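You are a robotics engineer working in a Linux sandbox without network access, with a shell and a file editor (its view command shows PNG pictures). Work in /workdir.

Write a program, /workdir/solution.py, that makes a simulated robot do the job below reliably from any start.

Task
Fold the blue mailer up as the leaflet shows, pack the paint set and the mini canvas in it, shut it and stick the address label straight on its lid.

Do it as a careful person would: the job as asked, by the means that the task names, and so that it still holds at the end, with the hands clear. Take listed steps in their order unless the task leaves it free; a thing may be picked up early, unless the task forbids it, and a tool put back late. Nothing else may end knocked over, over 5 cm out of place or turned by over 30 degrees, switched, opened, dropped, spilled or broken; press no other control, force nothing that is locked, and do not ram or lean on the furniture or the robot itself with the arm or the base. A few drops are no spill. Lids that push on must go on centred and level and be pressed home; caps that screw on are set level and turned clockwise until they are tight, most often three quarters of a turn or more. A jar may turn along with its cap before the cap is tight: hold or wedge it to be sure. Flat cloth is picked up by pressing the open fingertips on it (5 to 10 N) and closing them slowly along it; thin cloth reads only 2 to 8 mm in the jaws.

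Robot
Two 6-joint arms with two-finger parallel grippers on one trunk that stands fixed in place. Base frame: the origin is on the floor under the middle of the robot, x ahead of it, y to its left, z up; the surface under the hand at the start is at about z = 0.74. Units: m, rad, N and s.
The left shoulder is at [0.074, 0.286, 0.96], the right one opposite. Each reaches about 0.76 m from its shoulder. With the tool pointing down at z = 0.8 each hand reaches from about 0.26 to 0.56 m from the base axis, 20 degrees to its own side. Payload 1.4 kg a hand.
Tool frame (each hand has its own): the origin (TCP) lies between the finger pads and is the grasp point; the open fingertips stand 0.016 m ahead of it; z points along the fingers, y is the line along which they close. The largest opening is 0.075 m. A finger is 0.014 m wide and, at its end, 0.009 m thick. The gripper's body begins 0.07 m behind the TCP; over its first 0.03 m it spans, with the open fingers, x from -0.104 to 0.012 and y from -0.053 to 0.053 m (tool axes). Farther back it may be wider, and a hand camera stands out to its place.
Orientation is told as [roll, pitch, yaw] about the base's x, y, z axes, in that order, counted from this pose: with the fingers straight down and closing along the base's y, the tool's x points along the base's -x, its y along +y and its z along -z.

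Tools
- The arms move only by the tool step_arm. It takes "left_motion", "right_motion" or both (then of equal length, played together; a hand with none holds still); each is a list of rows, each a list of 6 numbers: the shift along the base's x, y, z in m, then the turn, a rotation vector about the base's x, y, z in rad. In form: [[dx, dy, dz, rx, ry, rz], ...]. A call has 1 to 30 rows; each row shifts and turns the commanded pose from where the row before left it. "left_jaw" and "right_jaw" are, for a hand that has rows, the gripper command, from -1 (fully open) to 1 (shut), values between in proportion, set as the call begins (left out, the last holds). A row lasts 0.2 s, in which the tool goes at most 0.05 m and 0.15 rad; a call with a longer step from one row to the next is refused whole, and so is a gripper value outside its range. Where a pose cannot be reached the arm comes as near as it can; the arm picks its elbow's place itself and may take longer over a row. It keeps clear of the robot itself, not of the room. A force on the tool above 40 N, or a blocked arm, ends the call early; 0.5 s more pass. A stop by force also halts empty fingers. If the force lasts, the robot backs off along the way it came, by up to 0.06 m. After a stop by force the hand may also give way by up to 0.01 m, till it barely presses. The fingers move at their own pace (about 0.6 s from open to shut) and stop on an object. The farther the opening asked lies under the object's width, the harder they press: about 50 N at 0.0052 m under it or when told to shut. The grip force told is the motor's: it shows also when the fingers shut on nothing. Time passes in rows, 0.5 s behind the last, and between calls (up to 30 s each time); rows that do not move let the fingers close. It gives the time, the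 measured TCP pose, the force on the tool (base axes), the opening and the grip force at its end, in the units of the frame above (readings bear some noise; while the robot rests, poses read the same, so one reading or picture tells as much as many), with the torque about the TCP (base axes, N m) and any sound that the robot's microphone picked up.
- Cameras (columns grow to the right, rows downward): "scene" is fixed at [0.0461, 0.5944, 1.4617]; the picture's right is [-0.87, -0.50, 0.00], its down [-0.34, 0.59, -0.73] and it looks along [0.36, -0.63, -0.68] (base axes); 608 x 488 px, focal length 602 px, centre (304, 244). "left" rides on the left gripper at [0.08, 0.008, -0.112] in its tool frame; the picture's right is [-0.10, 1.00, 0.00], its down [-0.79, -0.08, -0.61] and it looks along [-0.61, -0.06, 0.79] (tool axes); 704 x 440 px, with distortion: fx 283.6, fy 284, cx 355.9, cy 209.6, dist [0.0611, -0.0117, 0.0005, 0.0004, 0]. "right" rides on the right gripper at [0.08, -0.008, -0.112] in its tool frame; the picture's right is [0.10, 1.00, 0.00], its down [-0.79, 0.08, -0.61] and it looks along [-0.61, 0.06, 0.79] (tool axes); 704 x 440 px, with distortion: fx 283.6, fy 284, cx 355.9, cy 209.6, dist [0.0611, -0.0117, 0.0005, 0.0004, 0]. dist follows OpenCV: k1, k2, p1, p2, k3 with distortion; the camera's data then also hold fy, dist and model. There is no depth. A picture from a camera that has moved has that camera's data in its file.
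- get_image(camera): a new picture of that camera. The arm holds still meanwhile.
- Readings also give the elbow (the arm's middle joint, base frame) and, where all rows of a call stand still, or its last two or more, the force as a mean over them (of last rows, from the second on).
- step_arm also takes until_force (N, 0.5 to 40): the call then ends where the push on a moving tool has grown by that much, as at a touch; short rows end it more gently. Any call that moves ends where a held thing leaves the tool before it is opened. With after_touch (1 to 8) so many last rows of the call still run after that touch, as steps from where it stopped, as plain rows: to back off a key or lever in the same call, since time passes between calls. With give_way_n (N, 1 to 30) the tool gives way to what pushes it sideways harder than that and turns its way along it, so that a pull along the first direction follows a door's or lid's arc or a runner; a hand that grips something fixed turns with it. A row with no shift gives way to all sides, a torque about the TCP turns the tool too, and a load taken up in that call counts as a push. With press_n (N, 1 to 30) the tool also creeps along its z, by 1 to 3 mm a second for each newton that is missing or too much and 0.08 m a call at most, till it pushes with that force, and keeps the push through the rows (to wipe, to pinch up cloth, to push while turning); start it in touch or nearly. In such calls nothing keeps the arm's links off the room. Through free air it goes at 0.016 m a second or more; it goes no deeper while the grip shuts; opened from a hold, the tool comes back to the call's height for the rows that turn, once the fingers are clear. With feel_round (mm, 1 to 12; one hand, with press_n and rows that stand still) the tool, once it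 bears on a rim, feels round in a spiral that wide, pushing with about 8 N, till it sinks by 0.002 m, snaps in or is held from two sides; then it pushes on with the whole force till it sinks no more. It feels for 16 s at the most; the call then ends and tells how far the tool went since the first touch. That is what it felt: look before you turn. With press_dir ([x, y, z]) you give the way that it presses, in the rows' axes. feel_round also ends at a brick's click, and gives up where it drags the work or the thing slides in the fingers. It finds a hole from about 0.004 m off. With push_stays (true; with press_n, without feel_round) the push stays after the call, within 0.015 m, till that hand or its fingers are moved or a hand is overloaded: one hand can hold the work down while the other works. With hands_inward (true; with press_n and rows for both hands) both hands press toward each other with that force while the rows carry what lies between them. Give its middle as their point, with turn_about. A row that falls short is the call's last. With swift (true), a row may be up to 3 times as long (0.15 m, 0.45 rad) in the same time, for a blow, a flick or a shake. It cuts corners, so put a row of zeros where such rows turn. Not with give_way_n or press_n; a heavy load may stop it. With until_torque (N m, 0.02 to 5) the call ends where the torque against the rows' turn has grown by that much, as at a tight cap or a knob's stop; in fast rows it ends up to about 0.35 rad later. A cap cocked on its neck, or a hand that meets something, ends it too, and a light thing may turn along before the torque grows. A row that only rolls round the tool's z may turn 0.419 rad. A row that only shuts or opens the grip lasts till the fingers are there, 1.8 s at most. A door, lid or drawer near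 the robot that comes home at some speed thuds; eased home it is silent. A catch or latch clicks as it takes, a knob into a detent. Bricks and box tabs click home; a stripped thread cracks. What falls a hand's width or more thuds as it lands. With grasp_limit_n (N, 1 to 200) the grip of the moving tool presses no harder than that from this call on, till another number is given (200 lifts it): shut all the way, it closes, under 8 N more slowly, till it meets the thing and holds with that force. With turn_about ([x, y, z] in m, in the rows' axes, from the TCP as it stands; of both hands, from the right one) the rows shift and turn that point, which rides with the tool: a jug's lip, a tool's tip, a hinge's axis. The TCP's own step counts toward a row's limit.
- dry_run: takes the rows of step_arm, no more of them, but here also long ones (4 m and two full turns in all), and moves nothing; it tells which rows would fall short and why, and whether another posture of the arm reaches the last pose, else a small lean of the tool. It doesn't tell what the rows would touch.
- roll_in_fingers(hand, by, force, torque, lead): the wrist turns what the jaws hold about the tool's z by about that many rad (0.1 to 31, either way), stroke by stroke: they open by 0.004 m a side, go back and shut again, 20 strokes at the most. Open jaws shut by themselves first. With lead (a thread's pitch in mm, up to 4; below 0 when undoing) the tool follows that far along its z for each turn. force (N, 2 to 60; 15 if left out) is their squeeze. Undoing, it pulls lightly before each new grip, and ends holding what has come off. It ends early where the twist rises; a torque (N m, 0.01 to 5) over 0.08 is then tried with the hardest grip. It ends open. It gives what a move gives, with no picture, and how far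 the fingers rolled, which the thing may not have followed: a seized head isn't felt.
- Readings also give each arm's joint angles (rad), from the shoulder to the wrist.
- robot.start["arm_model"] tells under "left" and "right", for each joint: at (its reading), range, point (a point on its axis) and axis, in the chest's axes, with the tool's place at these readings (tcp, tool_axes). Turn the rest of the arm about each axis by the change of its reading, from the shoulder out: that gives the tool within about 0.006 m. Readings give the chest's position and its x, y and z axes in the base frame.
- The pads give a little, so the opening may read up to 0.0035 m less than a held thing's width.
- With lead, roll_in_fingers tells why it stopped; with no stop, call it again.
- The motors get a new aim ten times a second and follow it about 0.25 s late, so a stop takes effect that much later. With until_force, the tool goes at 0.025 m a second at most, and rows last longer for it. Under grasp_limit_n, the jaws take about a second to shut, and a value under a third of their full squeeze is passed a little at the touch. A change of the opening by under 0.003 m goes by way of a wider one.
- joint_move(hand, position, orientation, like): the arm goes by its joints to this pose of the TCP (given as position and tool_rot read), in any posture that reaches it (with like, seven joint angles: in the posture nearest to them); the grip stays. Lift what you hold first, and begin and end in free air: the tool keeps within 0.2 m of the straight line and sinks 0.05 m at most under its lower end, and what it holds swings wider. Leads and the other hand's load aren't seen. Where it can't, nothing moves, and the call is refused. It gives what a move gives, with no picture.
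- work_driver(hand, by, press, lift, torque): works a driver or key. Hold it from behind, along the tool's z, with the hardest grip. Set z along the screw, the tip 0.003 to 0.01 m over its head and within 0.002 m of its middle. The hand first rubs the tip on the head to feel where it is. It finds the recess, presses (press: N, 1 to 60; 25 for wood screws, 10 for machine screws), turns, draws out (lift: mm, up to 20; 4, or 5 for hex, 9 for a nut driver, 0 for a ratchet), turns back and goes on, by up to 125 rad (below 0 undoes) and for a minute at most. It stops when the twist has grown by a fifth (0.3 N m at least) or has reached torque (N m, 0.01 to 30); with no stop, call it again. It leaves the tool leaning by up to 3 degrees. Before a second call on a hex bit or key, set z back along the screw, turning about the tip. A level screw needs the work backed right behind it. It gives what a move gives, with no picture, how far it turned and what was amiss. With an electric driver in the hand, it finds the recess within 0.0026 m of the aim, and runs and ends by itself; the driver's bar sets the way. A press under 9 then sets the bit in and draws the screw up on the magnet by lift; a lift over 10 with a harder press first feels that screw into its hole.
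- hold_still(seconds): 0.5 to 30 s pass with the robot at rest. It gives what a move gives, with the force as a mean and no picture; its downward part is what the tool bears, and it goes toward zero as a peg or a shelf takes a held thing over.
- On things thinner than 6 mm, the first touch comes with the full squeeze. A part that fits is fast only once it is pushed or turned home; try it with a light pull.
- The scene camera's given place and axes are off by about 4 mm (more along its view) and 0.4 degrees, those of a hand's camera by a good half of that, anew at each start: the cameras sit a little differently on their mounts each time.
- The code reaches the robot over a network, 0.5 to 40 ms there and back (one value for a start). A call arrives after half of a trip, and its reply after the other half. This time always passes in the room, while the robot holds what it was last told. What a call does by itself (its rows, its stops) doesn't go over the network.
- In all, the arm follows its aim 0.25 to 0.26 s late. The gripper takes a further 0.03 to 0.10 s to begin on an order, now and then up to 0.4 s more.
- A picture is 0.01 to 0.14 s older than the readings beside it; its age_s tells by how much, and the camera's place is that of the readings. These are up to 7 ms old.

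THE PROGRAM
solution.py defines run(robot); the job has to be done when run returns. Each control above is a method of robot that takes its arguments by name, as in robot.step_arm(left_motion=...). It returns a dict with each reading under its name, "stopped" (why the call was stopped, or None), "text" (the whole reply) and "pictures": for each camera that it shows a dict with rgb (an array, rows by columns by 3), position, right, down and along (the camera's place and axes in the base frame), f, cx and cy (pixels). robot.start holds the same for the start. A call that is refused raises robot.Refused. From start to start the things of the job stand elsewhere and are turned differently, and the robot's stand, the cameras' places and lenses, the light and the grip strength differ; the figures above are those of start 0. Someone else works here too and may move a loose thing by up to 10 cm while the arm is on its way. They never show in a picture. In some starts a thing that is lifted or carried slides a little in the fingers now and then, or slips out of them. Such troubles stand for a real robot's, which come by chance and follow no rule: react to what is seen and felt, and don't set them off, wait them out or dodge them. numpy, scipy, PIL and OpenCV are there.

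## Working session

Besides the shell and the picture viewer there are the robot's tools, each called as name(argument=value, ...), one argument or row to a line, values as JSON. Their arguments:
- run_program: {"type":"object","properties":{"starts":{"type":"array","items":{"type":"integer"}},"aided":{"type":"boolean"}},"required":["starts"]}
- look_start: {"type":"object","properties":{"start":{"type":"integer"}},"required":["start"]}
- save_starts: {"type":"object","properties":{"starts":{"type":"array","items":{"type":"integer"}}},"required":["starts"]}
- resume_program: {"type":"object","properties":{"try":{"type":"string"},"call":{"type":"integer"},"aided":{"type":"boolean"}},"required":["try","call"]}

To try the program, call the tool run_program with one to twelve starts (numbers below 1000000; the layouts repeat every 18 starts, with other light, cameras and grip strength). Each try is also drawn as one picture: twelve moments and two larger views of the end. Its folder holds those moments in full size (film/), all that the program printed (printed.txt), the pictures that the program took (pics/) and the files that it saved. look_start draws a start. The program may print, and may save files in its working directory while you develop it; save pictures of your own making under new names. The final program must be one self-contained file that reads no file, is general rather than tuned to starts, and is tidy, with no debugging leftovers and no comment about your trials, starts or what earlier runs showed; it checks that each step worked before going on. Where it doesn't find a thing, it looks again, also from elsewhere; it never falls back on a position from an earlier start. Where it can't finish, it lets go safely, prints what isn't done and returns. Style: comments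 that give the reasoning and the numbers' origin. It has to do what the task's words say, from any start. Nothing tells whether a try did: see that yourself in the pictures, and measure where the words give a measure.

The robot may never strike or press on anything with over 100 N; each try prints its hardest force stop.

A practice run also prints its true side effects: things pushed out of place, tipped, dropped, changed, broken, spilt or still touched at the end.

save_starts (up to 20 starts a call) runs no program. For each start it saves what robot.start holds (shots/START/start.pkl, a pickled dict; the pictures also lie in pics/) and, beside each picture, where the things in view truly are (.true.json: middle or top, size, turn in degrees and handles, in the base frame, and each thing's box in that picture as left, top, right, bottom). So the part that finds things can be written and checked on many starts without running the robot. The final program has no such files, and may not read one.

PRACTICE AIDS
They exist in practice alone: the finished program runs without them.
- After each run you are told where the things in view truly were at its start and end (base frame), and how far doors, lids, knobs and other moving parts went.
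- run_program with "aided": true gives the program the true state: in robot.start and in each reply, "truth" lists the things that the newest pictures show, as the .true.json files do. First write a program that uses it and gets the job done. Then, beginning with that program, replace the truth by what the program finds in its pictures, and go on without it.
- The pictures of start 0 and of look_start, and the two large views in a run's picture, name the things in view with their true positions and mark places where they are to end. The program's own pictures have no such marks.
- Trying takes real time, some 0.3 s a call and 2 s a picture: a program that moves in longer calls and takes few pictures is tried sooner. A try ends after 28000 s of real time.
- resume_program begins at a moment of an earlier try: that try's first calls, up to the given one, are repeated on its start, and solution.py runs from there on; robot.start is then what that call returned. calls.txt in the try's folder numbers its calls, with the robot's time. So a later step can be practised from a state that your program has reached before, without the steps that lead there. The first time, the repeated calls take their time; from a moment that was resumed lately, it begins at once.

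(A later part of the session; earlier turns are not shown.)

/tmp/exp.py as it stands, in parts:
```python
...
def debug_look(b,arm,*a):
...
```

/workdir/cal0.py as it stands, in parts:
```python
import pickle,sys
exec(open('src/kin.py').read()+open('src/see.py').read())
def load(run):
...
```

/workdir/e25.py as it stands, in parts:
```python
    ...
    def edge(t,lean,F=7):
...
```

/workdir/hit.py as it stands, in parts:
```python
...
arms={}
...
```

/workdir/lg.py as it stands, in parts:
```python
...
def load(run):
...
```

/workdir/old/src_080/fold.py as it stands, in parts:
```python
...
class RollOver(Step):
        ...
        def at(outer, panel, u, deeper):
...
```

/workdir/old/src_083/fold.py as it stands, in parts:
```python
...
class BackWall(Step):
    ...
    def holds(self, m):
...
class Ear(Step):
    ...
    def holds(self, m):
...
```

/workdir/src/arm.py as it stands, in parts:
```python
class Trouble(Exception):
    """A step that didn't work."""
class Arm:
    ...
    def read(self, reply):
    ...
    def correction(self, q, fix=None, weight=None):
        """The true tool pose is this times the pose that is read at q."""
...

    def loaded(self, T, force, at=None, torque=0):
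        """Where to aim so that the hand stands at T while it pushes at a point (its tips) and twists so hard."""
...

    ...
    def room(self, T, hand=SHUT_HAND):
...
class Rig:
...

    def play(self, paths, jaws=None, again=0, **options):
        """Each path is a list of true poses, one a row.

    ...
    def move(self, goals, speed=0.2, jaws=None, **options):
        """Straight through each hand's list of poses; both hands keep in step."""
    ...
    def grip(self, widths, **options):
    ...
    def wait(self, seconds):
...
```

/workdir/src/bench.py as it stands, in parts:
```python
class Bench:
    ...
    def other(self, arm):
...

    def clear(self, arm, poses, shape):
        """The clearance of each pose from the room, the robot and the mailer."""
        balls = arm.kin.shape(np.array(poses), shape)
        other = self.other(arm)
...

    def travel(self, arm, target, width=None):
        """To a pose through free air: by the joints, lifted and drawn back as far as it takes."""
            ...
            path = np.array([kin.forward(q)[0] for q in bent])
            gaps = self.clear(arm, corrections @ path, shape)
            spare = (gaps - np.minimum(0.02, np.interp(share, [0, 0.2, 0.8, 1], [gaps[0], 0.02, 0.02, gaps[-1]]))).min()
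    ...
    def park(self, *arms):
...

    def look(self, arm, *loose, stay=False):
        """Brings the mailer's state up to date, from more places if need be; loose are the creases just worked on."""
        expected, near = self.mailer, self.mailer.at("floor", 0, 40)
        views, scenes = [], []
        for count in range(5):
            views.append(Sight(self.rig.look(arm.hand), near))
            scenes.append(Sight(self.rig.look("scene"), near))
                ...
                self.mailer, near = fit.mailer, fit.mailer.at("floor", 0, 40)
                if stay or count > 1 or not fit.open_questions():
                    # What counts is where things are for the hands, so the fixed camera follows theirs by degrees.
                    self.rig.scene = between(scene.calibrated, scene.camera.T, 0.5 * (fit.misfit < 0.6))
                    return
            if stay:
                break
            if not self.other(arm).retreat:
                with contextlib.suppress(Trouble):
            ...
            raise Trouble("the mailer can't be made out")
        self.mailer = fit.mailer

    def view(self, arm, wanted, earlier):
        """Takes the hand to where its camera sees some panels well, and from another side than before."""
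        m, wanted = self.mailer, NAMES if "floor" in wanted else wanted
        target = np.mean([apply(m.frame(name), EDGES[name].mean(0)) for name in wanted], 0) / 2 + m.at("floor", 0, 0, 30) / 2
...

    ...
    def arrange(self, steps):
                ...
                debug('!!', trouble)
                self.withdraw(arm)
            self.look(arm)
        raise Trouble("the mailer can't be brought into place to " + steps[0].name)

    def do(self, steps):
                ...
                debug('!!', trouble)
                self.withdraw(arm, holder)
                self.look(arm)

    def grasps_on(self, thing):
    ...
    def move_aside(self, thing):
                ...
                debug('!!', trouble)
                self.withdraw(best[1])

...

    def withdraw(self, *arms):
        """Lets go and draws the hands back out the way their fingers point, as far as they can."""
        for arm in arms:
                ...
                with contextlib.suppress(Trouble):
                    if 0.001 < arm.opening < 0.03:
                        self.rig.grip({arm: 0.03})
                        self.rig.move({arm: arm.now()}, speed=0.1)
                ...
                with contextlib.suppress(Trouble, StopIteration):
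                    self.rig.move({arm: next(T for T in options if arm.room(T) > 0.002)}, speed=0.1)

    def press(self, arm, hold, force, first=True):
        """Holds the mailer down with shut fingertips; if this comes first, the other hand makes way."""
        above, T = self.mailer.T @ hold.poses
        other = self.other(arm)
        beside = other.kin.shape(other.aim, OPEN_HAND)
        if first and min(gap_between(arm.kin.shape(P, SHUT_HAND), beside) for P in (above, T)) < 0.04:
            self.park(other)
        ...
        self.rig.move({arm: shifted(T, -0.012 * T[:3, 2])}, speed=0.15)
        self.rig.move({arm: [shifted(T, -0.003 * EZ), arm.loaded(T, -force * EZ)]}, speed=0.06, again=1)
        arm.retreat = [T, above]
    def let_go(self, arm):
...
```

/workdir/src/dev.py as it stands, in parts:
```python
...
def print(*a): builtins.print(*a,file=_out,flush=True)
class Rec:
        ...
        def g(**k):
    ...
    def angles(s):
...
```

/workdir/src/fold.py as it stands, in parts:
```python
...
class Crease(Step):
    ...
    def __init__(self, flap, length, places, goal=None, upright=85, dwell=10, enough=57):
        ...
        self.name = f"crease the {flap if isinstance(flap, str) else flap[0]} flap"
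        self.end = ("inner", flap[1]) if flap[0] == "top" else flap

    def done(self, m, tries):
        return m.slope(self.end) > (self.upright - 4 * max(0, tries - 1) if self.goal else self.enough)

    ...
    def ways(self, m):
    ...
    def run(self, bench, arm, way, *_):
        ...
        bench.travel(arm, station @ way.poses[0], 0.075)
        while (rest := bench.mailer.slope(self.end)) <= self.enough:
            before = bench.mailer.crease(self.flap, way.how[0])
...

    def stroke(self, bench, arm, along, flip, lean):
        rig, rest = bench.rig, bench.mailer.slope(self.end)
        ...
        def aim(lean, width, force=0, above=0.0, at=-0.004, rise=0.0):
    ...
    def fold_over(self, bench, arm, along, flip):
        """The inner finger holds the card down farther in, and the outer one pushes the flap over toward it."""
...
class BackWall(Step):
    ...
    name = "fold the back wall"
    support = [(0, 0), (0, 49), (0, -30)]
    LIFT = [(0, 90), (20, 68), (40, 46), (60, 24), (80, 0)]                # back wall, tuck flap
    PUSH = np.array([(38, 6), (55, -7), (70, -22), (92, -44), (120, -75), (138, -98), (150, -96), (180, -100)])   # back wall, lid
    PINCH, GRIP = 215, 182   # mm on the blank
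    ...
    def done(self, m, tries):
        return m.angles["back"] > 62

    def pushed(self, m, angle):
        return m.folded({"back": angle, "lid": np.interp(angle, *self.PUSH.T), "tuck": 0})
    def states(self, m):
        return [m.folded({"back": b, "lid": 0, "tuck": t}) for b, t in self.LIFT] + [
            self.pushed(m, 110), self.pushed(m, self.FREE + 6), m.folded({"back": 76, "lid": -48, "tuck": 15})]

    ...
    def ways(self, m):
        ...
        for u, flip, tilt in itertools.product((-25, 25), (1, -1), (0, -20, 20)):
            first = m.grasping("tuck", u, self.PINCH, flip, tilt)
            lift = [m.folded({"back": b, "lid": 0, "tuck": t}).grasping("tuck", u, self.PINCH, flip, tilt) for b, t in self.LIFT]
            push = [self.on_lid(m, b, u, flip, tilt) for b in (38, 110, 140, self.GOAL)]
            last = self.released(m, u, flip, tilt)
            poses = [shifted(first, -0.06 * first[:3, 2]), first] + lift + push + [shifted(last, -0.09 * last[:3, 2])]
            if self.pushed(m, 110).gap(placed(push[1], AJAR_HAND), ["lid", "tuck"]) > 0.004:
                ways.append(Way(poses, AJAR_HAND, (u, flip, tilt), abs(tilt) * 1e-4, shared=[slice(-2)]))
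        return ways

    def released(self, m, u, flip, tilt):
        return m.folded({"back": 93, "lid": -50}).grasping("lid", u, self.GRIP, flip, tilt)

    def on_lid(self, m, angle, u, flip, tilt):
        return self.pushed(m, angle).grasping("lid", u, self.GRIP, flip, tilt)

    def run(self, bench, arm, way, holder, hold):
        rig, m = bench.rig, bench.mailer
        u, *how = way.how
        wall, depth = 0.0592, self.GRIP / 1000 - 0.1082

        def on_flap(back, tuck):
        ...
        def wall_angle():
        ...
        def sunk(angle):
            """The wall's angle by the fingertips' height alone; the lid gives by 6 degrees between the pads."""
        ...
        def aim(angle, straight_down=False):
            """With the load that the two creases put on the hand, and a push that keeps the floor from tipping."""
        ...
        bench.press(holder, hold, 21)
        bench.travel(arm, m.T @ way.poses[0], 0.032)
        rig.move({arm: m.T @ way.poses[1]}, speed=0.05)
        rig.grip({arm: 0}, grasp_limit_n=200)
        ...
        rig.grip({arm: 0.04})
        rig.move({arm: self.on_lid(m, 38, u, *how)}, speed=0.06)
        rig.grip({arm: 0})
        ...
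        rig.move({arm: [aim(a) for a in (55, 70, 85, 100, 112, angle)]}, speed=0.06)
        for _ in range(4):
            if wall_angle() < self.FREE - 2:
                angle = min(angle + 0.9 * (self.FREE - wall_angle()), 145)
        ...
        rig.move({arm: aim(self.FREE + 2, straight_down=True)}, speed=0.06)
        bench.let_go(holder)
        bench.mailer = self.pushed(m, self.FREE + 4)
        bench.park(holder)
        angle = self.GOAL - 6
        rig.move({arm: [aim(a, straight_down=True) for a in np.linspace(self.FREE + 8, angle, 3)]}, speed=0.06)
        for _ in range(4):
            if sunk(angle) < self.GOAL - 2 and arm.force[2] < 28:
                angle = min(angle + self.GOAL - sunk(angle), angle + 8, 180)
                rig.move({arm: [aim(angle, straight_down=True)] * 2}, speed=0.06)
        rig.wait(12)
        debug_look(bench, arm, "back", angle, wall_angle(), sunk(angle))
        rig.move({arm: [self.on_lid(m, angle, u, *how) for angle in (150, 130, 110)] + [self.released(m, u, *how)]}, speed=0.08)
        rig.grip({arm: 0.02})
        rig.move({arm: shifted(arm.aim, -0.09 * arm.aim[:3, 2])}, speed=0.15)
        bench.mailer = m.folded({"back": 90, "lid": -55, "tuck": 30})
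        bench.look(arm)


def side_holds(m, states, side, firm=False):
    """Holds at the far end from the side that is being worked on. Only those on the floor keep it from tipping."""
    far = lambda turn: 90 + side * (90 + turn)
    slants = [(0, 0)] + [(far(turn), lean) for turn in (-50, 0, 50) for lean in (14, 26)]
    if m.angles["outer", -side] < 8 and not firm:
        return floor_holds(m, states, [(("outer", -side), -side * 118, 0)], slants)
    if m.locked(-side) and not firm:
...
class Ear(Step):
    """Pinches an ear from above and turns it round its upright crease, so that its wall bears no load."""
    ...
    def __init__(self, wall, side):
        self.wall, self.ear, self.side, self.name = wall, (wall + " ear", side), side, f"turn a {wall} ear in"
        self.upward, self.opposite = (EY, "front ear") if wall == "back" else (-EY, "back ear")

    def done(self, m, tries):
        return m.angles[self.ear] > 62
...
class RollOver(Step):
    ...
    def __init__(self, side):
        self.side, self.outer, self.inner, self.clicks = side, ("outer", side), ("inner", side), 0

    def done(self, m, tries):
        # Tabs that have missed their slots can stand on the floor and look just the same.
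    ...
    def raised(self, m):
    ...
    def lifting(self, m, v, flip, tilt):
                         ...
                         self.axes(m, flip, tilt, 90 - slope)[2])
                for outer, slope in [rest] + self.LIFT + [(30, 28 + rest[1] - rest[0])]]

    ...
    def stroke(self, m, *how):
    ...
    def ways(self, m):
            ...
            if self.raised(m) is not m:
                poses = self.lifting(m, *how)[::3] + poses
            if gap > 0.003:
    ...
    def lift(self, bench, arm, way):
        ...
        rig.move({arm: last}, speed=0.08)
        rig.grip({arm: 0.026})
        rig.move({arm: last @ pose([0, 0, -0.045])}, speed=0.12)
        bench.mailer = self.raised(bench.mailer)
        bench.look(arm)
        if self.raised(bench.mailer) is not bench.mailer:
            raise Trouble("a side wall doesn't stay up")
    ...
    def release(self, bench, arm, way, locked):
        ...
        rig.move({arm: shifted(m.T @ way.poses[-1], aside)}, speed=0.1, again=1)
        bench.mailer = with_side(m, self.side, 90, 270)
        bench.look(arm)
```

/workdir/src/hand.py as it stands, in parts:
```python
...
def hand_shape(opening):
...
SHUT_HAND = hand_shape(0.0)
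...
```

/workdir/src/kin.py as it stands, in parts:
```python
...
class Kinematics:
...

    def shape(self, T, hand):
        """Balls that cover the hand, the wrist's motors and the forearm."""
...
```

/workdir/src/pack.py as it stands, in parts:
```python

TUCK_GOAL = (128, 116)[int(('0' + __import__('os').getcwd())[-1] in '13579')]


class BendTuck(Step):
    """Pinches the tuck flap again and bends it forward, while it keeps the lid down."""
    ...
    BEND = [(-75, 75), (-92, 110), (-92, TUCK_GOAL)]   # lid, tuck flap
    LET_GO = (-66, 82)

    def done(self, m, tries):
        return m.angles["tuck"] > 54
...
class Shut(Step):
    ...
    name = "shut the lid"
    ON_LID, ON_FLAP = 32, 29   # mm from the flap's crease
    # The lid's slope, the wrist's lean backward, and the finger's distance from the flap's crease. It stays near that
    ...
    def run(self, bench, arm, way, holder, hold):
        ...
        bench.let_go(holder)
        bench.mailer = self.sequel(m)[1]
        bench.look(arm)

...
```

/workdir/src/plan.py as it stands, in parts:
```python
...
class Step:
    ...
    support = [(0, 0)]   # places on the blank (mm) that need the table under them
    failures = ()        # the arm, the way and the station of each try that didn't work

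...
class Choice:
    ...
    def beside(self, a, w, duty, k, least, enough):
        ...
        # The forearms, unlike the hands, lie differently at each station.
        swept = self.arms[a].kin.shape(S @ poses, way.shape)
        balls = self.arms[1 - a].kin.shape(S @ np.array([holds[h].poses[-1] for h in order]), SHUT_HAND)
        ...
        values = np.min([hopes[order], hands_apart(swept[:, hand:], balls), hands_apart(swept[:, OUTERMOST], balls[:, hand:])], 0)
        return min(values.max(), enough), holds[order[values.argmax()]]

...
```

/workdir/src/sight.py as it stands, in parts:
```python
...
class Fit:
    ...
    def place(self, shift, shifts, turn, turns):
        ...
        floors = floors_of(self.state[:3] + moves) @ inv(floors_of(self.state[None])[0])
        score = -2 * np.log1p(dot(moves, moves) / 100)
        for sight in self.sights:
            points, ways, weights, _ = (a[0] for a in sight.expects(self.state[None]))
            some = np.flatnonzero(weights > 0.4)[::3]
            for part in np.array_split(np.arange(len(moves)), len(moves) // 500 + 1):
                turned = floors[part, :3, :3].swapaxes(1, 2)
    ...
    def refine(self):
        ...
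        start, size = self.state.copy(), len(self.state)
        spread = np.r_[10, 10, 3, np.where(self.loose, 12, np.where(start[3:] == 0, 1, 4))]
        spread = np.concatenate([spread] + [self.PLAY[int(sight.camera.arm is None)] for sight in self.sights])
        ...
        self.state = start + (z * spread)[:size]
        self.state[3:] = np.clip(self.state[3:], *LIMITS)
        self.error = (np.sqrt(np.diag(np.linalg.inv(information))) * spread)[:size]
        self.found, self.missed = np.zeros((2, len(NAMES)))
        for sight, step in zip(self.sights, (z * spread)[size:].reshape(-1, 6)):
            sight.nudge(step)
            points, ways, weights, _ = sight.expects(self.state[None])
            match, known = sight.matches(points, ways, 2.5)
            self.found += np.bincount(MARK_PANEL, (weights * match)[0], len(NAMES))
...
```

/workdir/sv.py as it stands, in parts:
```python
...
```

```bash
cd /workdir; python3 - <<'E'
from util import *
f='src/sight.py'
sub(f,'''        self.state[3:] = np.clip(self.state[3:], *LIMITS)
''','''        self.state[3:] = np.clip(self.state[3:], *LIMITS)
        for side in (1, -1):
            # Walls that lie this close together can't be told from locked ones.
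            wall = 3 + np.array([NAMES.index((part, side)) for part in ("outer", "top", "inner")])
            if self.state[wall[0]] > 82 and self.state[wall].sum() > 250:
                self.state[wall] = 90
''')
sub(f,'np.where(start[3:] == 0, 1, 4)','np.where(start[3:] % 90 == 0, 1, 4)')
sub(f,'''            some = np.flatnonzero(weights > 0.4)[::3]
''','''            some, weights = np.flatnonzero(weights > 0.4)[::3], weights * trust[MARK_PANEL]
''')
sub(f,'''        score = -2 * np.log1p(dot(moves, moves) / 100)
''','''        score, trust = -2 * np.log1p(dot(moves, moves) / 100), np.where(self.loose, 0.4, 1)
        for k, parent in enumerate(PARENTS):
            trust[k] = min(trust[k], trust[parent])
''')

f='src/kin.py'
cut(f,'    def shape(self',None,'''    def shape(self, T, hand, upper_arm=False):
        """Balls that cover the hand, the wrist's motors and the forearm; only the other arm can meet the upper arm."""
        _, (wrist, pitch_joint, elbow), outward = self.layout(T)
        centres = [wrist + 0.064 * outward] + [pitch_joint + s * (elbow - pitch_joint) for s in np.linspace(0, 1, 6)]
        centres += [elbow + s * (self.points[0] + 0.041 * EZ - elbow) for s in (0, 0.2, 0.4, 0.6, 0.8) if upper_arm]
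        centres = np.stack(centres, -2)
        # The radii include the margin that the robot keeps between its arms.
        radii = np.broadcast_to(np.c_[[0.042, 0.045] + [0.036] * 5 + [0.045] * 5 * upper_arm], centres.shape[:-1] + (1,))
        return np.concatenate([placed(T, hand), np.concatenate([centres, radii], -1)], -2)
''')
f='src/arm.py'
sub(f,'''    def loaded(self''','''    def commanded(self, poses):
        """About the commands for some true poses near each other. It is by these that the robot keeps its arms apart."""
        q = self.kin.posture(poses[len(poses) // 2])
        return inv(self.correction(self.q if np.isnan(q).any() else q)) @ poses

    def loaded(self''')
sub(f,'jaws=None, again=0, **options','jaws=None, again=1, **options')
f='src/plan.py'
cut(f,"        swept = self.arms[a].kin.shape(S @ poses, way.shape)","        return min(values.max()",'''        arm, holder, values = self.arms[a], self.arms[1 - a], hopes[order]
        poses, held = S @ poses, S @ np.array([holds[h].poses[-1] for h in order])
        for poses, held in ((poses, held), (arm.commanded(poses), holder.commanded(held))):
            if values.max() > least:
                swept, balls, hand = arm.kin.shape(poses, way.shape, True), holder.kin.shape(held, SHUT_HAND, True), len(SHUT_HAND)
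                values = np.min([values, hands_apart(swept[:, hand:], balls), hands_apart(swept[:, :hand], balls[:, hand:])], 0)
''')
sub(f,'''    failures = ()        # the arm''','''    loose = ()           # the creases that it changes
    opening = 0.03       # of the jaws, to let go if it fails
    failures = ()        # the arm''')
f='src/bench.py'
cut(f,"        balls = arm.kin.shape(np.array(poses), shape)","    def travel",'''        poses, other = np.array(poses), self.other(arm)
        balls = arm.kin.shape(poses, shape)
        gaps = [self.room.gap(balls), self.mailer.gap(balls)]
        for own, others in ((poses, other.aim), (arm.commanded(poses) if commands is None else commands, other.command)):
            beside = other.kin.shape(others, hand_shape(other.opening), True)
            gaps.append([gap_between(b, beside) for b in arm.kin.shape(own, shape, True)])
        return np.min(gaps, 0)

''')
sub(f,'def clear(self, arm, poses, shape):','def clear(self, arm, poses, shape, commands=None):')
sub(f,'self.clear(arm, corrections @ path, shape)','self.clear(arm, corrections @ path, shape, path)')
sub(f,'''        beside = other.kin.shape(other.aim, OPEN_HAND)
        if first and min(gap_between(arm.kin.shape(P, SHUT_HAND), beside) for P in (above, T)) < 0.04:''','''        beside = other.kin.shape(other.aim, OPEN_HAND, True)
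        if first and min(gap_between(arm.kin.shape(P, SHUT_HAND, True), beside) for P in (above, T)) < 0.05:''')
sub(f,'''                self.withdraw(arm, holder)
                self.look(arm)
''','''                self.withdraw([arm, holder], step.opening)
                self.look(arm, *step.loose, thorough=True)
''')
sub(f,'''                self.withdraw(arm)
            self.look(arm)
''','''                self.withdraw([arm])
            self.look(arm)
''')
sub(f,'self.withdraw(best[1])','self.withdraw([best[1]])')
sub(f,'''    def withdraw(self, *arms):
        """Lets go and draws the hands back out the way their fingers point, as far as they can."""''','''    def withdraw(self, arms, opening=0.03):
        """Lets go, draws the hands back out the way their fingers point, as far as they can, and parks them."""''')
sub(f,'''                    if 0.001 < arm.opening < 0.03:
                        self.rig.grip({arm: 0.03})''','''                    if 0.001 < arm.opening < opening:
                        self.rig.grip({arm: opening})''')
sub(f,'''if arm.room(T) > 0.002)}, speed=0.1)
''','''if arm.room(T) > 0.002)}, speed=0.1)
        for arm in list(arms) * 2:
            with contextlib.suppress(Trouble):
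                self.park(arm)
''')
sub(f,'*loose, stay=False):','*loose, stay=False, thorough=False):')
sub(f,'''loose are the creases just worked on."""
        expected, near''','''loose are the creases just worked on.

        Tells whether the pictures have left nothing open.
        """
        expected, near''')
sub(f,'if stay or count > 1 or not fit.open_questions():','if stay or count > 1 or not (fit.open_questions() or thorough and count == 0):')
sub(f,'''0.5 * (fit.misfit < 0.6))
                    return
            if stay:
                break
''','''0.5 * (fit.misfit < 0.6))
                    return not fit.open_questions()
            if stay:
                break
''')
sub(f,'''        self.mailer = fit.mailer

    def view''','''        self.mailer = fit.mailer
        return False

    def view''')
sub(f,'''NAMES if "floor" in wanted else wanted''','''NAMES if "floor" in wanted else wanted or NAMES''')
sub(f,', speed=0.06, again=1)',', speed=0.06)')

f='src/fold.py'
sub(f,', again=1','',0)
sub(f,'''        self.end = ("inner", flap[1]) if flap[0] == "top" else flap
''','''        self.end = ("inner", flap[1]) if flap[0] == "top" else flap
        # The front ears are bent back where they meet a side's flap.
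        self.loose, self.opening = [flap, self.end] + [("front ear", side) for side in (1, -1) if flap == "front"], 0.075
''')
cut(f,'''        while (rest := bench.mailer.slope(self.end)) <= self.enough:''','    def stroke(self, bench','''        look, sure = lambda: bench.look(arm, *self.loose, stay=True), True
        while (rest := bench.mailer.slope(self.end)) <= self.enough:
            before = bench.mailer.crease(self.flap, way.how[0])
            self.stroke(bench, arm, *way.how, dip if rest < 8 else 0)
            sure = look()
            if bench.mailer.slope(self.end) < rest + 3:
                idle += 1
                # If the card has slid, the inner finger didn't hold it; if not, the outer one passed over its edge.
                dip += 2.5 if (inv(before) @ bench.mailer.crease(self.flap, way.how[0]))[0, 3] < -0.005 else -2
            if idle > 2 or np.linalg.norm((bench.mailer.T - station)[:3, 3]) > 0.035:
                raise Trouble("a flap doesn't stay up")
        if self.end != self.flap:
            # A crease softens as it is bent, so the first pinch may go almost wholly into the strip's other crease.
            self.stroke(bench, arm, *way.how, 0)
            sure = look()
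        for _ in range(3 if self.goal else 0):
            self.fold_over(bench, arm, *way.how)
            sure = look()
            if self.done(bench.mailer, 0) or np.linalg.norm((bench.mailer.T - station)[:3, 3]) > 0.035:
                break
        if not self.goal:
            bench.rig.move({arm: shifted(arm.aim, 0.075 * EZ)}, speed=0.15)
        if not sure:
            bench.look(arm, *self.loose)

''')
# back wall
sub(f,'''    support = [(0, 0), (0, 49), (0, -30)]
''','''    support = [(0, 0), (0, 49), (0, -30)]
    loose, opening = ["back", "lid", "tuck", ("back ear", 1), ("back ear", -1)], 0.055
''')
sub(f,'''        return m.angles["back"] > 62

    def pushed''','''        # Under 82 degrees its ears stand too high for the side walls to lock over them.
        return m.angles["back"] > 84 - 3 * max(0, tries - 1)

    def begun(self, m):
        return m.angles["back"] > 35 and m.angles["lid"] < -15

    def pushed''')
sub(f,'''        return [m.folded({"back": b, "lid": 0, "tuck": t}) for b, t in self.LIFT] + [
''','''        return [m.folded({"back": b, "lid": 0, "tuck": t}) for b, t in self.LIFT if not self.begun(m)] + [
''')
cut(f,'''            first = m.grasping("tuck", u, self.PINCH, flip, tilt)''','    def on_lid','''            first = m.grasping("tuck", u, self.PINCH, flip, tilt)
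            lift = [m.folded({"back": b, "lid": 0, "tuck": t}).grasping("tuck", u, self.PINCH, flip, tilt) for b, t in self.LIFT]
            poses = [shifted(first, -0.06 * first[:3, 2]), first, *lift, self.on_lid(m, 38, u, flip, tilt)]
            if self.begun(m):
                poses = self.over_flap(m, u, flip, tilt)[::-1]
            poses += [self.on_lid(m, b, u, flip, tilt) for b in (110, 140, self.GOAL)]
            poses += self.over_flap(self.released(m), u, flip, tilt)
            if self.pushed(m, 110).gap(placed(poses[-5], AJAR_HAND), ["lid", "tuck"]) > 0.004:
                ways.append(Way(poses, AJAR_HAND, (u, flip, tilt), abs(tilt) * 1e-4, shared=[slice(-3)]))
        return ways

    def released(self, m):
        return m.folded({"back": 92, "lid": -52, "tuck": 19})

    def over_flap(self, m, u, flip, tilt):
        """The grasp on the lid, and the pose from which the open jaws reach it past the tuck flap."""
        G = m.grasping("lid", u, self.GRIP, flip, tilt)
        return [G, shifted(G, m.at("tuck", u, 255) - m.at("lid", u, self.GRIP) - 0.02 * G[:3, 2])]

''')
cut(f,'''        bench.travel(arm, m.T @ way.poses[0], 0.032)
        rig.move({arm: m.T @ way.poses[1]}, speed=0.05)''','        for _ in range(4):\n            if wall_angle()','''        bench.travel(arm, m.T @ way.poses[0], self.opening if self.begun(m) else 0.032)
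        rig.move({arm: m.T @ way.poses[1]}, speed=0.05)
        rig.grip({arm: 0}, grasp_limit_n=200)
        if not self.begun(m):
            rig.move({arm: [on_flap(*key) for key in self.LIFT]}, speed=0.1)
            # The grip is changed where wall and lid stay by themselves, or a fingertip would catch in the flap's crease.
            rig.move({arm: [on_flap(60, 8), on_flap(38, 18)]}, speed=0.1)
            rig.grip({arm: 0.04})
            rig.move({arm: self.on_lid(m, 38, u, *how)}, speed=0.06)
            rig.grip({arm: 0})
        if arm.opening < 0.001:
            raise Trouble("the jaws missed the lid")
        angle = 122
        rig.move({arm: [aim(a) for a in (55, 70, 85, 100, 112, angle) if a > m.angles["back"]]}, speed=0.06)
''')
cut(f,'''        rig.move({arm: [aim(a, straight_down=True) for a in np.linspace(self.FREE + 8''','def side_holds','''        try:
            rig.move({arm: [aim(a, straight_down=True) for a in np.linspace(self.FREE + 8, angle, 3)]}, speed=0.06)
            for _ in range(4):
                if sunk(angle) < self.GOAL - 2 and arm.force[2] < 28:
                    angle = min(angle + self.GOAL - sunk(angle), angle + 8, 180)
                    rig.move({arm: [aim(angle, straight_down=True)] * 2}, speed=0.06)
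        except Trouble:
            # The wall has been pushed as hard as the robot allows; a little less will hold it there.
            rig.move({arm: [aim(angle - 7, straight_down=True)] * 2}, speed=0.04)
        rig.wait(12)
        debug_look(bench, arm, "back", angle, wall_angle(), sunk(angle))
        grasp, away = self.over_flap(self.released(m), u, *how)
        rig.move({arm: [self.on_lid(m, angle, u, *how) for angle in (150, 130, 110)] + [grasp]}, speed=0.08)
        rig.grip({arm: self.opening})
        rig.move({arm: away}, speed=0.12)
        bench.mailer = self.released(m).folded({("back ear", side): -45 for side in (1, -1)})
        bench.look(arm, *self.loose)


''')
sub(f,'''if wall == "back" else (-EY, "back ear")
''','''if wall == "back" else (-EY, "back ear")
        self.loose = [self.ear]
''')
sub(f,'''        bench.let_go(holder)
        bench.look(arm)


def with_side''','''        bench.let_go(holder)
        bench.mailer = m.folded({self.ear: 85})
        bench.look(arm, self.ear)


def with_side''')
sub(f,'''side, ("outer", side), ("inner", side), 0
''','''side, ("outer", side), ("inner", side), 0
        self.loose, self.opening = [self.outer, ("top", side), self.inner], 0.075
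''')
sub(f,'[(30, 28 + rest[1] - rest[0])]]','[(30, min(28 + rest[1] - rest[0], 106))]]')
sub(f,'poses = self.lifting(m, *how)[::3] + poses','poses = [self.lifting(m, *how)[k] for k in (0, 3, 4)] + poses')
sub(f,'''        rig.grip({arm: 0.026})
''','''        rig.grip({arm: 0.032})
''')
sub(f,'''        bench.mailer = self.raised(bench.mailer)
        bench.look(arm)
''','''        bench.mailer = self.raised(bench.mailer)
        bench.look(arm, *self.loose)
''')
sub(f,'''        bench.mailer = with_side(m, self.side, 90, 270)
        bench.look(arm)''','''        bench.mailer = with_side(m, self.side, 90, 270)
        bench.look(arm, *self.loose)''')

f='src/pack.py'
cut(f,'TUCK_GOAL = ','class BendTuck')
sub(f,'TUCK_GOAL','128'); sub(f,', again=1','',0)
sub(f,'''    LET_GO = (-66, 82)
''','''    LET_GO = (-66, 82)
    loose, opening = ["lid", "tuck"], 0.05
''')
sub(f,'''        bench.let_go(holder)
        bench.look(arm)


class Pack''','''        bench.let_go(holder)
        bench.mailer = m.folded({"lid": -60, "tuck": 77})
        bench.look(arm, *self.loose)


class Pack''')
sub(f,'''    ON_LID, ON_FLAP = 32, 29''','''    loose, opening = ["lid", "tuck"], 0.075
    ON_LID, ON_FLAP = 32, 29''')
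sub(f,'''        bench.mailer = self.sequel(m)[1]
        bench.look(arm)''','''        bench.mailer = self.sequel(m)[1]
        bench.look(arm, *self.loose, thorough=True)''')
E
cat t11.py; cat t7.py; grep -h -B3 -A3 "no room" runs/085_start{65,67,71,72,73}/out.txt | cut -c1-200 | grep -v "^ *File\|\^\^\|~~" | head -40
```

```text
exec(open('t7.py').read().split("if __name__")[0])
def state(run,mk):
    m=pickle.load(open(f'runs/{run}/marks.pkl','rb'))[mk]; e=m['extra']; b=bench_for(run)
    for h in HANDS: b.rig.arms[h].fix=m['arms'][h]['fix']
    b.mailer=Mailer(e['B'],e['angles'])
    for t,T,p in zip(b.things,e['things'],e['packed']): t.T=T; t.packed=p
    b.note_things(); return b
if __name__=='__main__':
    b=state('084_start64','h'); c=b.goods[1]; print(c.T[:2,3],np.degrees(yaw_of(c.T)),{(a.hand,t):round(g,3) for (a,t),(g,_) in b.grasps_on(c).items()})
    G=c.T@c.grasp(1,0); print([b.rig.right.reach(np.array([c.T@c.grasp(f,t) for f in (1,-1)])) for t in (0,-24,24,-36,36)])
    H=np.clip(b.room.heights*1000,0,255).astype(np.uint8); H=np.dstack([H*4,H,b.room.table*60]).astype(np.uint8)
    for t in b.things:
        p=((apply(t.T,np.pad(t.outline,((0,0),(0,1))))[:,:2]-Room.CORNER[:2])/Room.CELL)[:,::-1]; cv2.polylines(H,[p.round().astype(np.int32)],True,(255,255,255))
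    sc=load('084_start64'); P=[p['rgb'] for n,k,r in sc[1:] for c,p in r.get('pictures',{}).items() if c=='scene']
    grid([cv2.resize(H[::-1,::-1],None,fx=3,fy=3,interpolation=0),P[-1]],2)
exec(open('sv.py').read()); import os
def bench_for(run):
    f=f'/tmp/room_{run}.pkl'
    if not os.path.exists(f) and not os.path.exists(f'runs/{run}/survey.pkl'):
        e=pickle.load(open(f'runs/{run}/marks.pkl','rb'))['a']['extra']; pickle.dump((e['B'],e['heights'].astype(float),e['table'],e['things']),open(f,'wb'))
    if not os.path.exists(f):
        blank,views,truth=survey(run)
        for c in views:
            if c.hand:
                for part in hand_parts(0.075)[:3]: c.hide(placed(c.T@inv(rig.arms[c.hand].lens()),part))
        things=loose_things()
        for t in things: t.find(views)
        room=Room.mapped(views,blank,[t.box() for t in things]); pickle.dump((blank,room.heights,room.table,[t.T for t in things]),open(f,'wb'))
    blank,h,tb,Ts=pickle.load(open(f,'rb')); b=Bench(rig); b.mailer=Mailer(blank); b.room=Room(h,tb)
    for t,T in zip(b.things,Ts): t.T=T
    b.room.set_things([t.box() for t in b.things])
    def slide(arm,way,st): print(' slide',arm.hand[0],way.how[0],len(st),end=''); b.mailer=b.mailer.moved(st[-1])
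    b.slide=slide; b.look=lambda a=None:None; b.park=lambda *a:None
    return b
def fake(f): return lambda s,b,*a: setattr(b,'mailer',f(s,b.mailer)) or print(' <'+s.name.split(' ',2)[-1]+'>',end='')
Crease.run=fake(lambda s,m: m.folded({s.flap:95 if s.goal else s.enough+7}|({("front ear",1):-35,("front ear",-1):-35} if s.flap=='front' else {}) if s.end==s.flap else {s.flap:42,s.end:44}))
BackWall.run=fake(lambda s,m: m.folded({"back": 90, "lid": -56, "tuck": 30,("back ear",1):-45,("back ear",-1):-45})); Ear.run=fake(lambda s,m: m.folded({s.ear:86}))
RollOver.run=fake(lambda s,m: setattr(s,'clicks',1) or with_side(m,s.side,90,270).folded({('front ear',s.side):90,('back ear',s.side):90,'front':90,'back':90}))
BendTuck.run=fake(lambda s,m: m.folded({'tuck':80,'lid':-58})); Shut.run=fake(lambda s,m: m.folded({'tuck':90,'lid':90}))
def pk(s,b,arm,way,*a): s.thing.packed=True; b.note_things(); print(' <',s.name,arm.hand,way.how,'>',end='')
Pack.run=pk
def lb(s,b,arm,way,holder,hold): s.label.packed=True; print(' <label',arm.hand,way.how,hold.how,round(math.degrees(yaw_of(s.place))),'>',end='')
StickLabel.run=lb; SmoothLabel.run=fake(lambda s,m:m)
def carry(b,thing,arm,flip,tilt,goal,lift): print(' aside',thing.name,thing.T[:2,3],goal[:2,3],arm.hand,tilt,end=''); thing.T=goal; b.note_things()
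Bench.carry=carry
def debug(*a):
    if a[0]=='station' and os.environ.get('V'): print(a[1:],end='')
if __name__=='__main__':
  for run in sys.argv[1:]:
    b=bench_for(run); t=time.time(); print('\n',run,end='')
    try:
        while b.make_room(0.03): pass
        b.do(creases()); b.do([Ear('front',s) for s in (1,-1)]); b.do([BackWall()])
        b.do([Ear('back',s) for s in (1,-1)])
        b.do([RollOver(s) for s in (1,-1)])
        for s in (BendTuck(),Pack(b,b.goods[0],0),Pack(b,b.goods[1],0.018),Shut([StickLabel(b,0),StickLabel(b,180)])): b.do([s])
        b.do([StickLabel(b,0),StickLabel(b,180)]); b.do([SmoothLabel()])
    except Trouble as e: print(' !!',e)
    print(' time',round(time.time()-t),flush=True)
import resource; print('MB',resource.getrusage(0).ru_maxrss//1024)
    step, (arm, way, holder, *holds) = self.arrange(steps)
    raise Trouble("there is no room to " + steps[0].name)
<run_path>.Trouble: there is no room to shut the lid

--
    step, (arm, way, holder, *holds) = self.arrange(steps)
    raise Trouble("there is no room to " + steps[0].name)
<run_path>.Trouble: there is no room to shut the lid

--
    step, (arm, way, holder, *holds) = self.arrange(steps)
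    raise Trouble("there is no room to " + steps[0].name)
<run_path>.Trouble: there is no room to turn a front ear in

--
    step, (arm, way, holder, *holds) = self.arrange(steps)
    raise Trouble("there is no room to " + steps[0].name)
<run_path>.Trouble: there is no room to turn a front ear in

--
    step, (arm, way, holder, *holds) = self.arrange(steps)
    raise Trouble("there is no room to " + steps[0].name)
<run_path>.Trouble: there is no room to turn a back ear in
```

```bash
cd /workdir; sed -i 's/b.slide=slide; b.look=lambda a=None:None/b.slide=slide; b.look=lambda *a,**k:None/' t7.py; cat > t16.py <<'E'
exec(open('t11.py').read().split("if __name__")[0])
def last(run,i=-1):
    M=pickle.load(open(f'runs/{run}/marks.pkl','rb')); b=state(run,list(M)[-1]); k=pickle.load(open(f'runs/{run}/looks.pkl','rb'))[1:][i]; b.mailer=Mailer(*k['after']); return b
def diag(b,step):
    t=time.time(); c=Choice(step,b); R=Routes(b); ok=np.flatnonzero(np.isfinite(R.cost)); S=R.stations[np.random.default_rng(0).permutation(ok)[:1500]]; c.weigh(S)
    top=np.argsort(-c.value)[:150]; v=np.array([c.best(k)[0] for k in top])
    print(step.name,'ways',len(c.ways),'holds',[len(d) for d in c.duties],'stations',len(ok),'space %.0f work %.0f'%(c.space.max()*1e3,c.work.max()*1e3),'hold',[round(h.max()*1e3) for h in c.holding],'value>T',(c.value>TIGHT).sum(),'best',np.sort(v)[::-1][[0,5,20]]*1e3,'hg',max([g.max() for g in c.hand_gaps.values()],default=0).round(3) if c.hand_gaps else '','t',round(time.time()-t))
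    return c,S,top,v
if __name__=='__main__':
    for run,steps in (('085_start71',[Ear('front',1),Ear('front',-1)]),('085_start72',[Ear('front',1),Ear('front',-1)]),('085_start73',[Ear('back',1),Ear('back',-1)]),('085_start65',0),('085_start67',0)):
        b=last(run); m=b.mailer; print(run,m.T[:2,3],{k:round(v) for k,v in m.angles.items() if v})
        for s in steps or [Shut([]),Shut([StickLabel(b,0),StickLabel(b,180)])]:
            if not s.done(m,0): diag(b,s)
E
export OMP_NUM_THREADS=1 OPENBLAS_NUM_THREADS=1; time python3 t16.py
```

```text
Traceback (most recent call last):
  File "/workdir/t16.py", line 1, in <module>
    exec(open('t11.py').read().split("if __name__")[0])
    ~~~~^^^^^^^^^^^^^^^^^^^^^^^^^^^^^^^^^^^^^^^^^^^^^^^
  File "<string>", line 1
    exec(open('t7.py').read().split("
                                    ^
SyntaxError: unterminated string literal (detected at line 1)

real	0m0.030s
user	0m0.021s
sys	0m0.007s
```

```bash
cd /workdir && ls && cat src/ORDER && wc -l src/*.py x.py e54.py && cat b && cat build.py
```

```text
b
body.py
build.py
cal0.py
cal3.py
dr.py
draw.py
e20.py
e21.py
e22.py
e23.py
e24.py
e25.py
e26.py
e27.py
e28.py
e29.py
e30.py
e31.py
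e32.py
e33.py
e34.py
e35.py
e36.py
e37.py
e38.py
e39.py
e40.py
e41.py
e42.py
e43.py
e44.py
e45.py
e46.py
e47.py
e48.py
e49.py
e50.py
e51.py
e52.py
e53.py
e54.py
f
fix_003_start0.pkl
fix_003_start7.pkl
fs.py
g
geo0.py
guard.py
hit.py
lg.py
lk.py
maps.py
mock.py
o
old
pics
pv.py
r1.py
r2.py
r3.py
r4.py
r5.py
r6.py
r7.py
r8.py
reach.py
replay.py
rooms
rp.py
runs
rv.py
s7.py
shots
solution.py
src
st.py
start0
stiff.py
stops.py
sv.py
t1.py
t10.py
t11.py
t12.py
t13.py
t14.py
t15.py
t16.py
t2.py
t3.py
t4.py
t5.py
t6.py
t7.py
t7all.sh
t7all.txt
t8.py
t9.py
tab.py
tr.py
ts.py
util.py
v0.py
v1.py
v2.py
v3.py
v4.py
v5.py
v6.py
v7.py
x.py
x_old.py
z.png
kin
see
hand
arm
blank
things
survey
mailer
sight
plan
bench
fold
pack
   237 src/arm.py
   375 src/bench.py
   146 src/blank.py
    48 src/dev.py
   579 src/fold.py
    92 src/hand.py
   185 src/kin.py
   136 src/mailer.py
   286 src/pack.py
   309 src/plan.py
    80 src/see.py
   286 src/sight.py
   117 src/survey.py
    93 src/things.py
    89 x.py
    16 e54.py
  3074 total
#!/bin/bash
# b eN [run mark]
e=$1; shift; cat x.py $e.py > /tmp/exp.py; python3 build.py /tmp/exp.py "$@"
import sys,pickle,base64
# build.py exp.py [run mark]...
mods=[l.strip() for l in open('src/ORDER')]
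s=''.join(open(f'src/{m}.py').read() for m in mods)
s+='\nN0=0\nSTATE=None\n'+open('src/dev.py').read()
for run,mk in zip(sys.argv[2::2],sys.argv[3::2]):
    m=pickle.load(open(f'runs/{run}/marks.pkl','rb'))[mk]
    s+=f"\nif __import__('os').getcwd().endswith('start{run.split('start')[1]}'):\n    STATE=pickle.loads(base64.b64decode({base64.b64encode(pickle.dumps(m))!r}))\n    N0={m['n']}\n"
    print('resume',run,m['n'])
s+=open(sys.argv[1]).read()
compile(s,'solution.py','exec')
open('solution.py','w').write(s)
```

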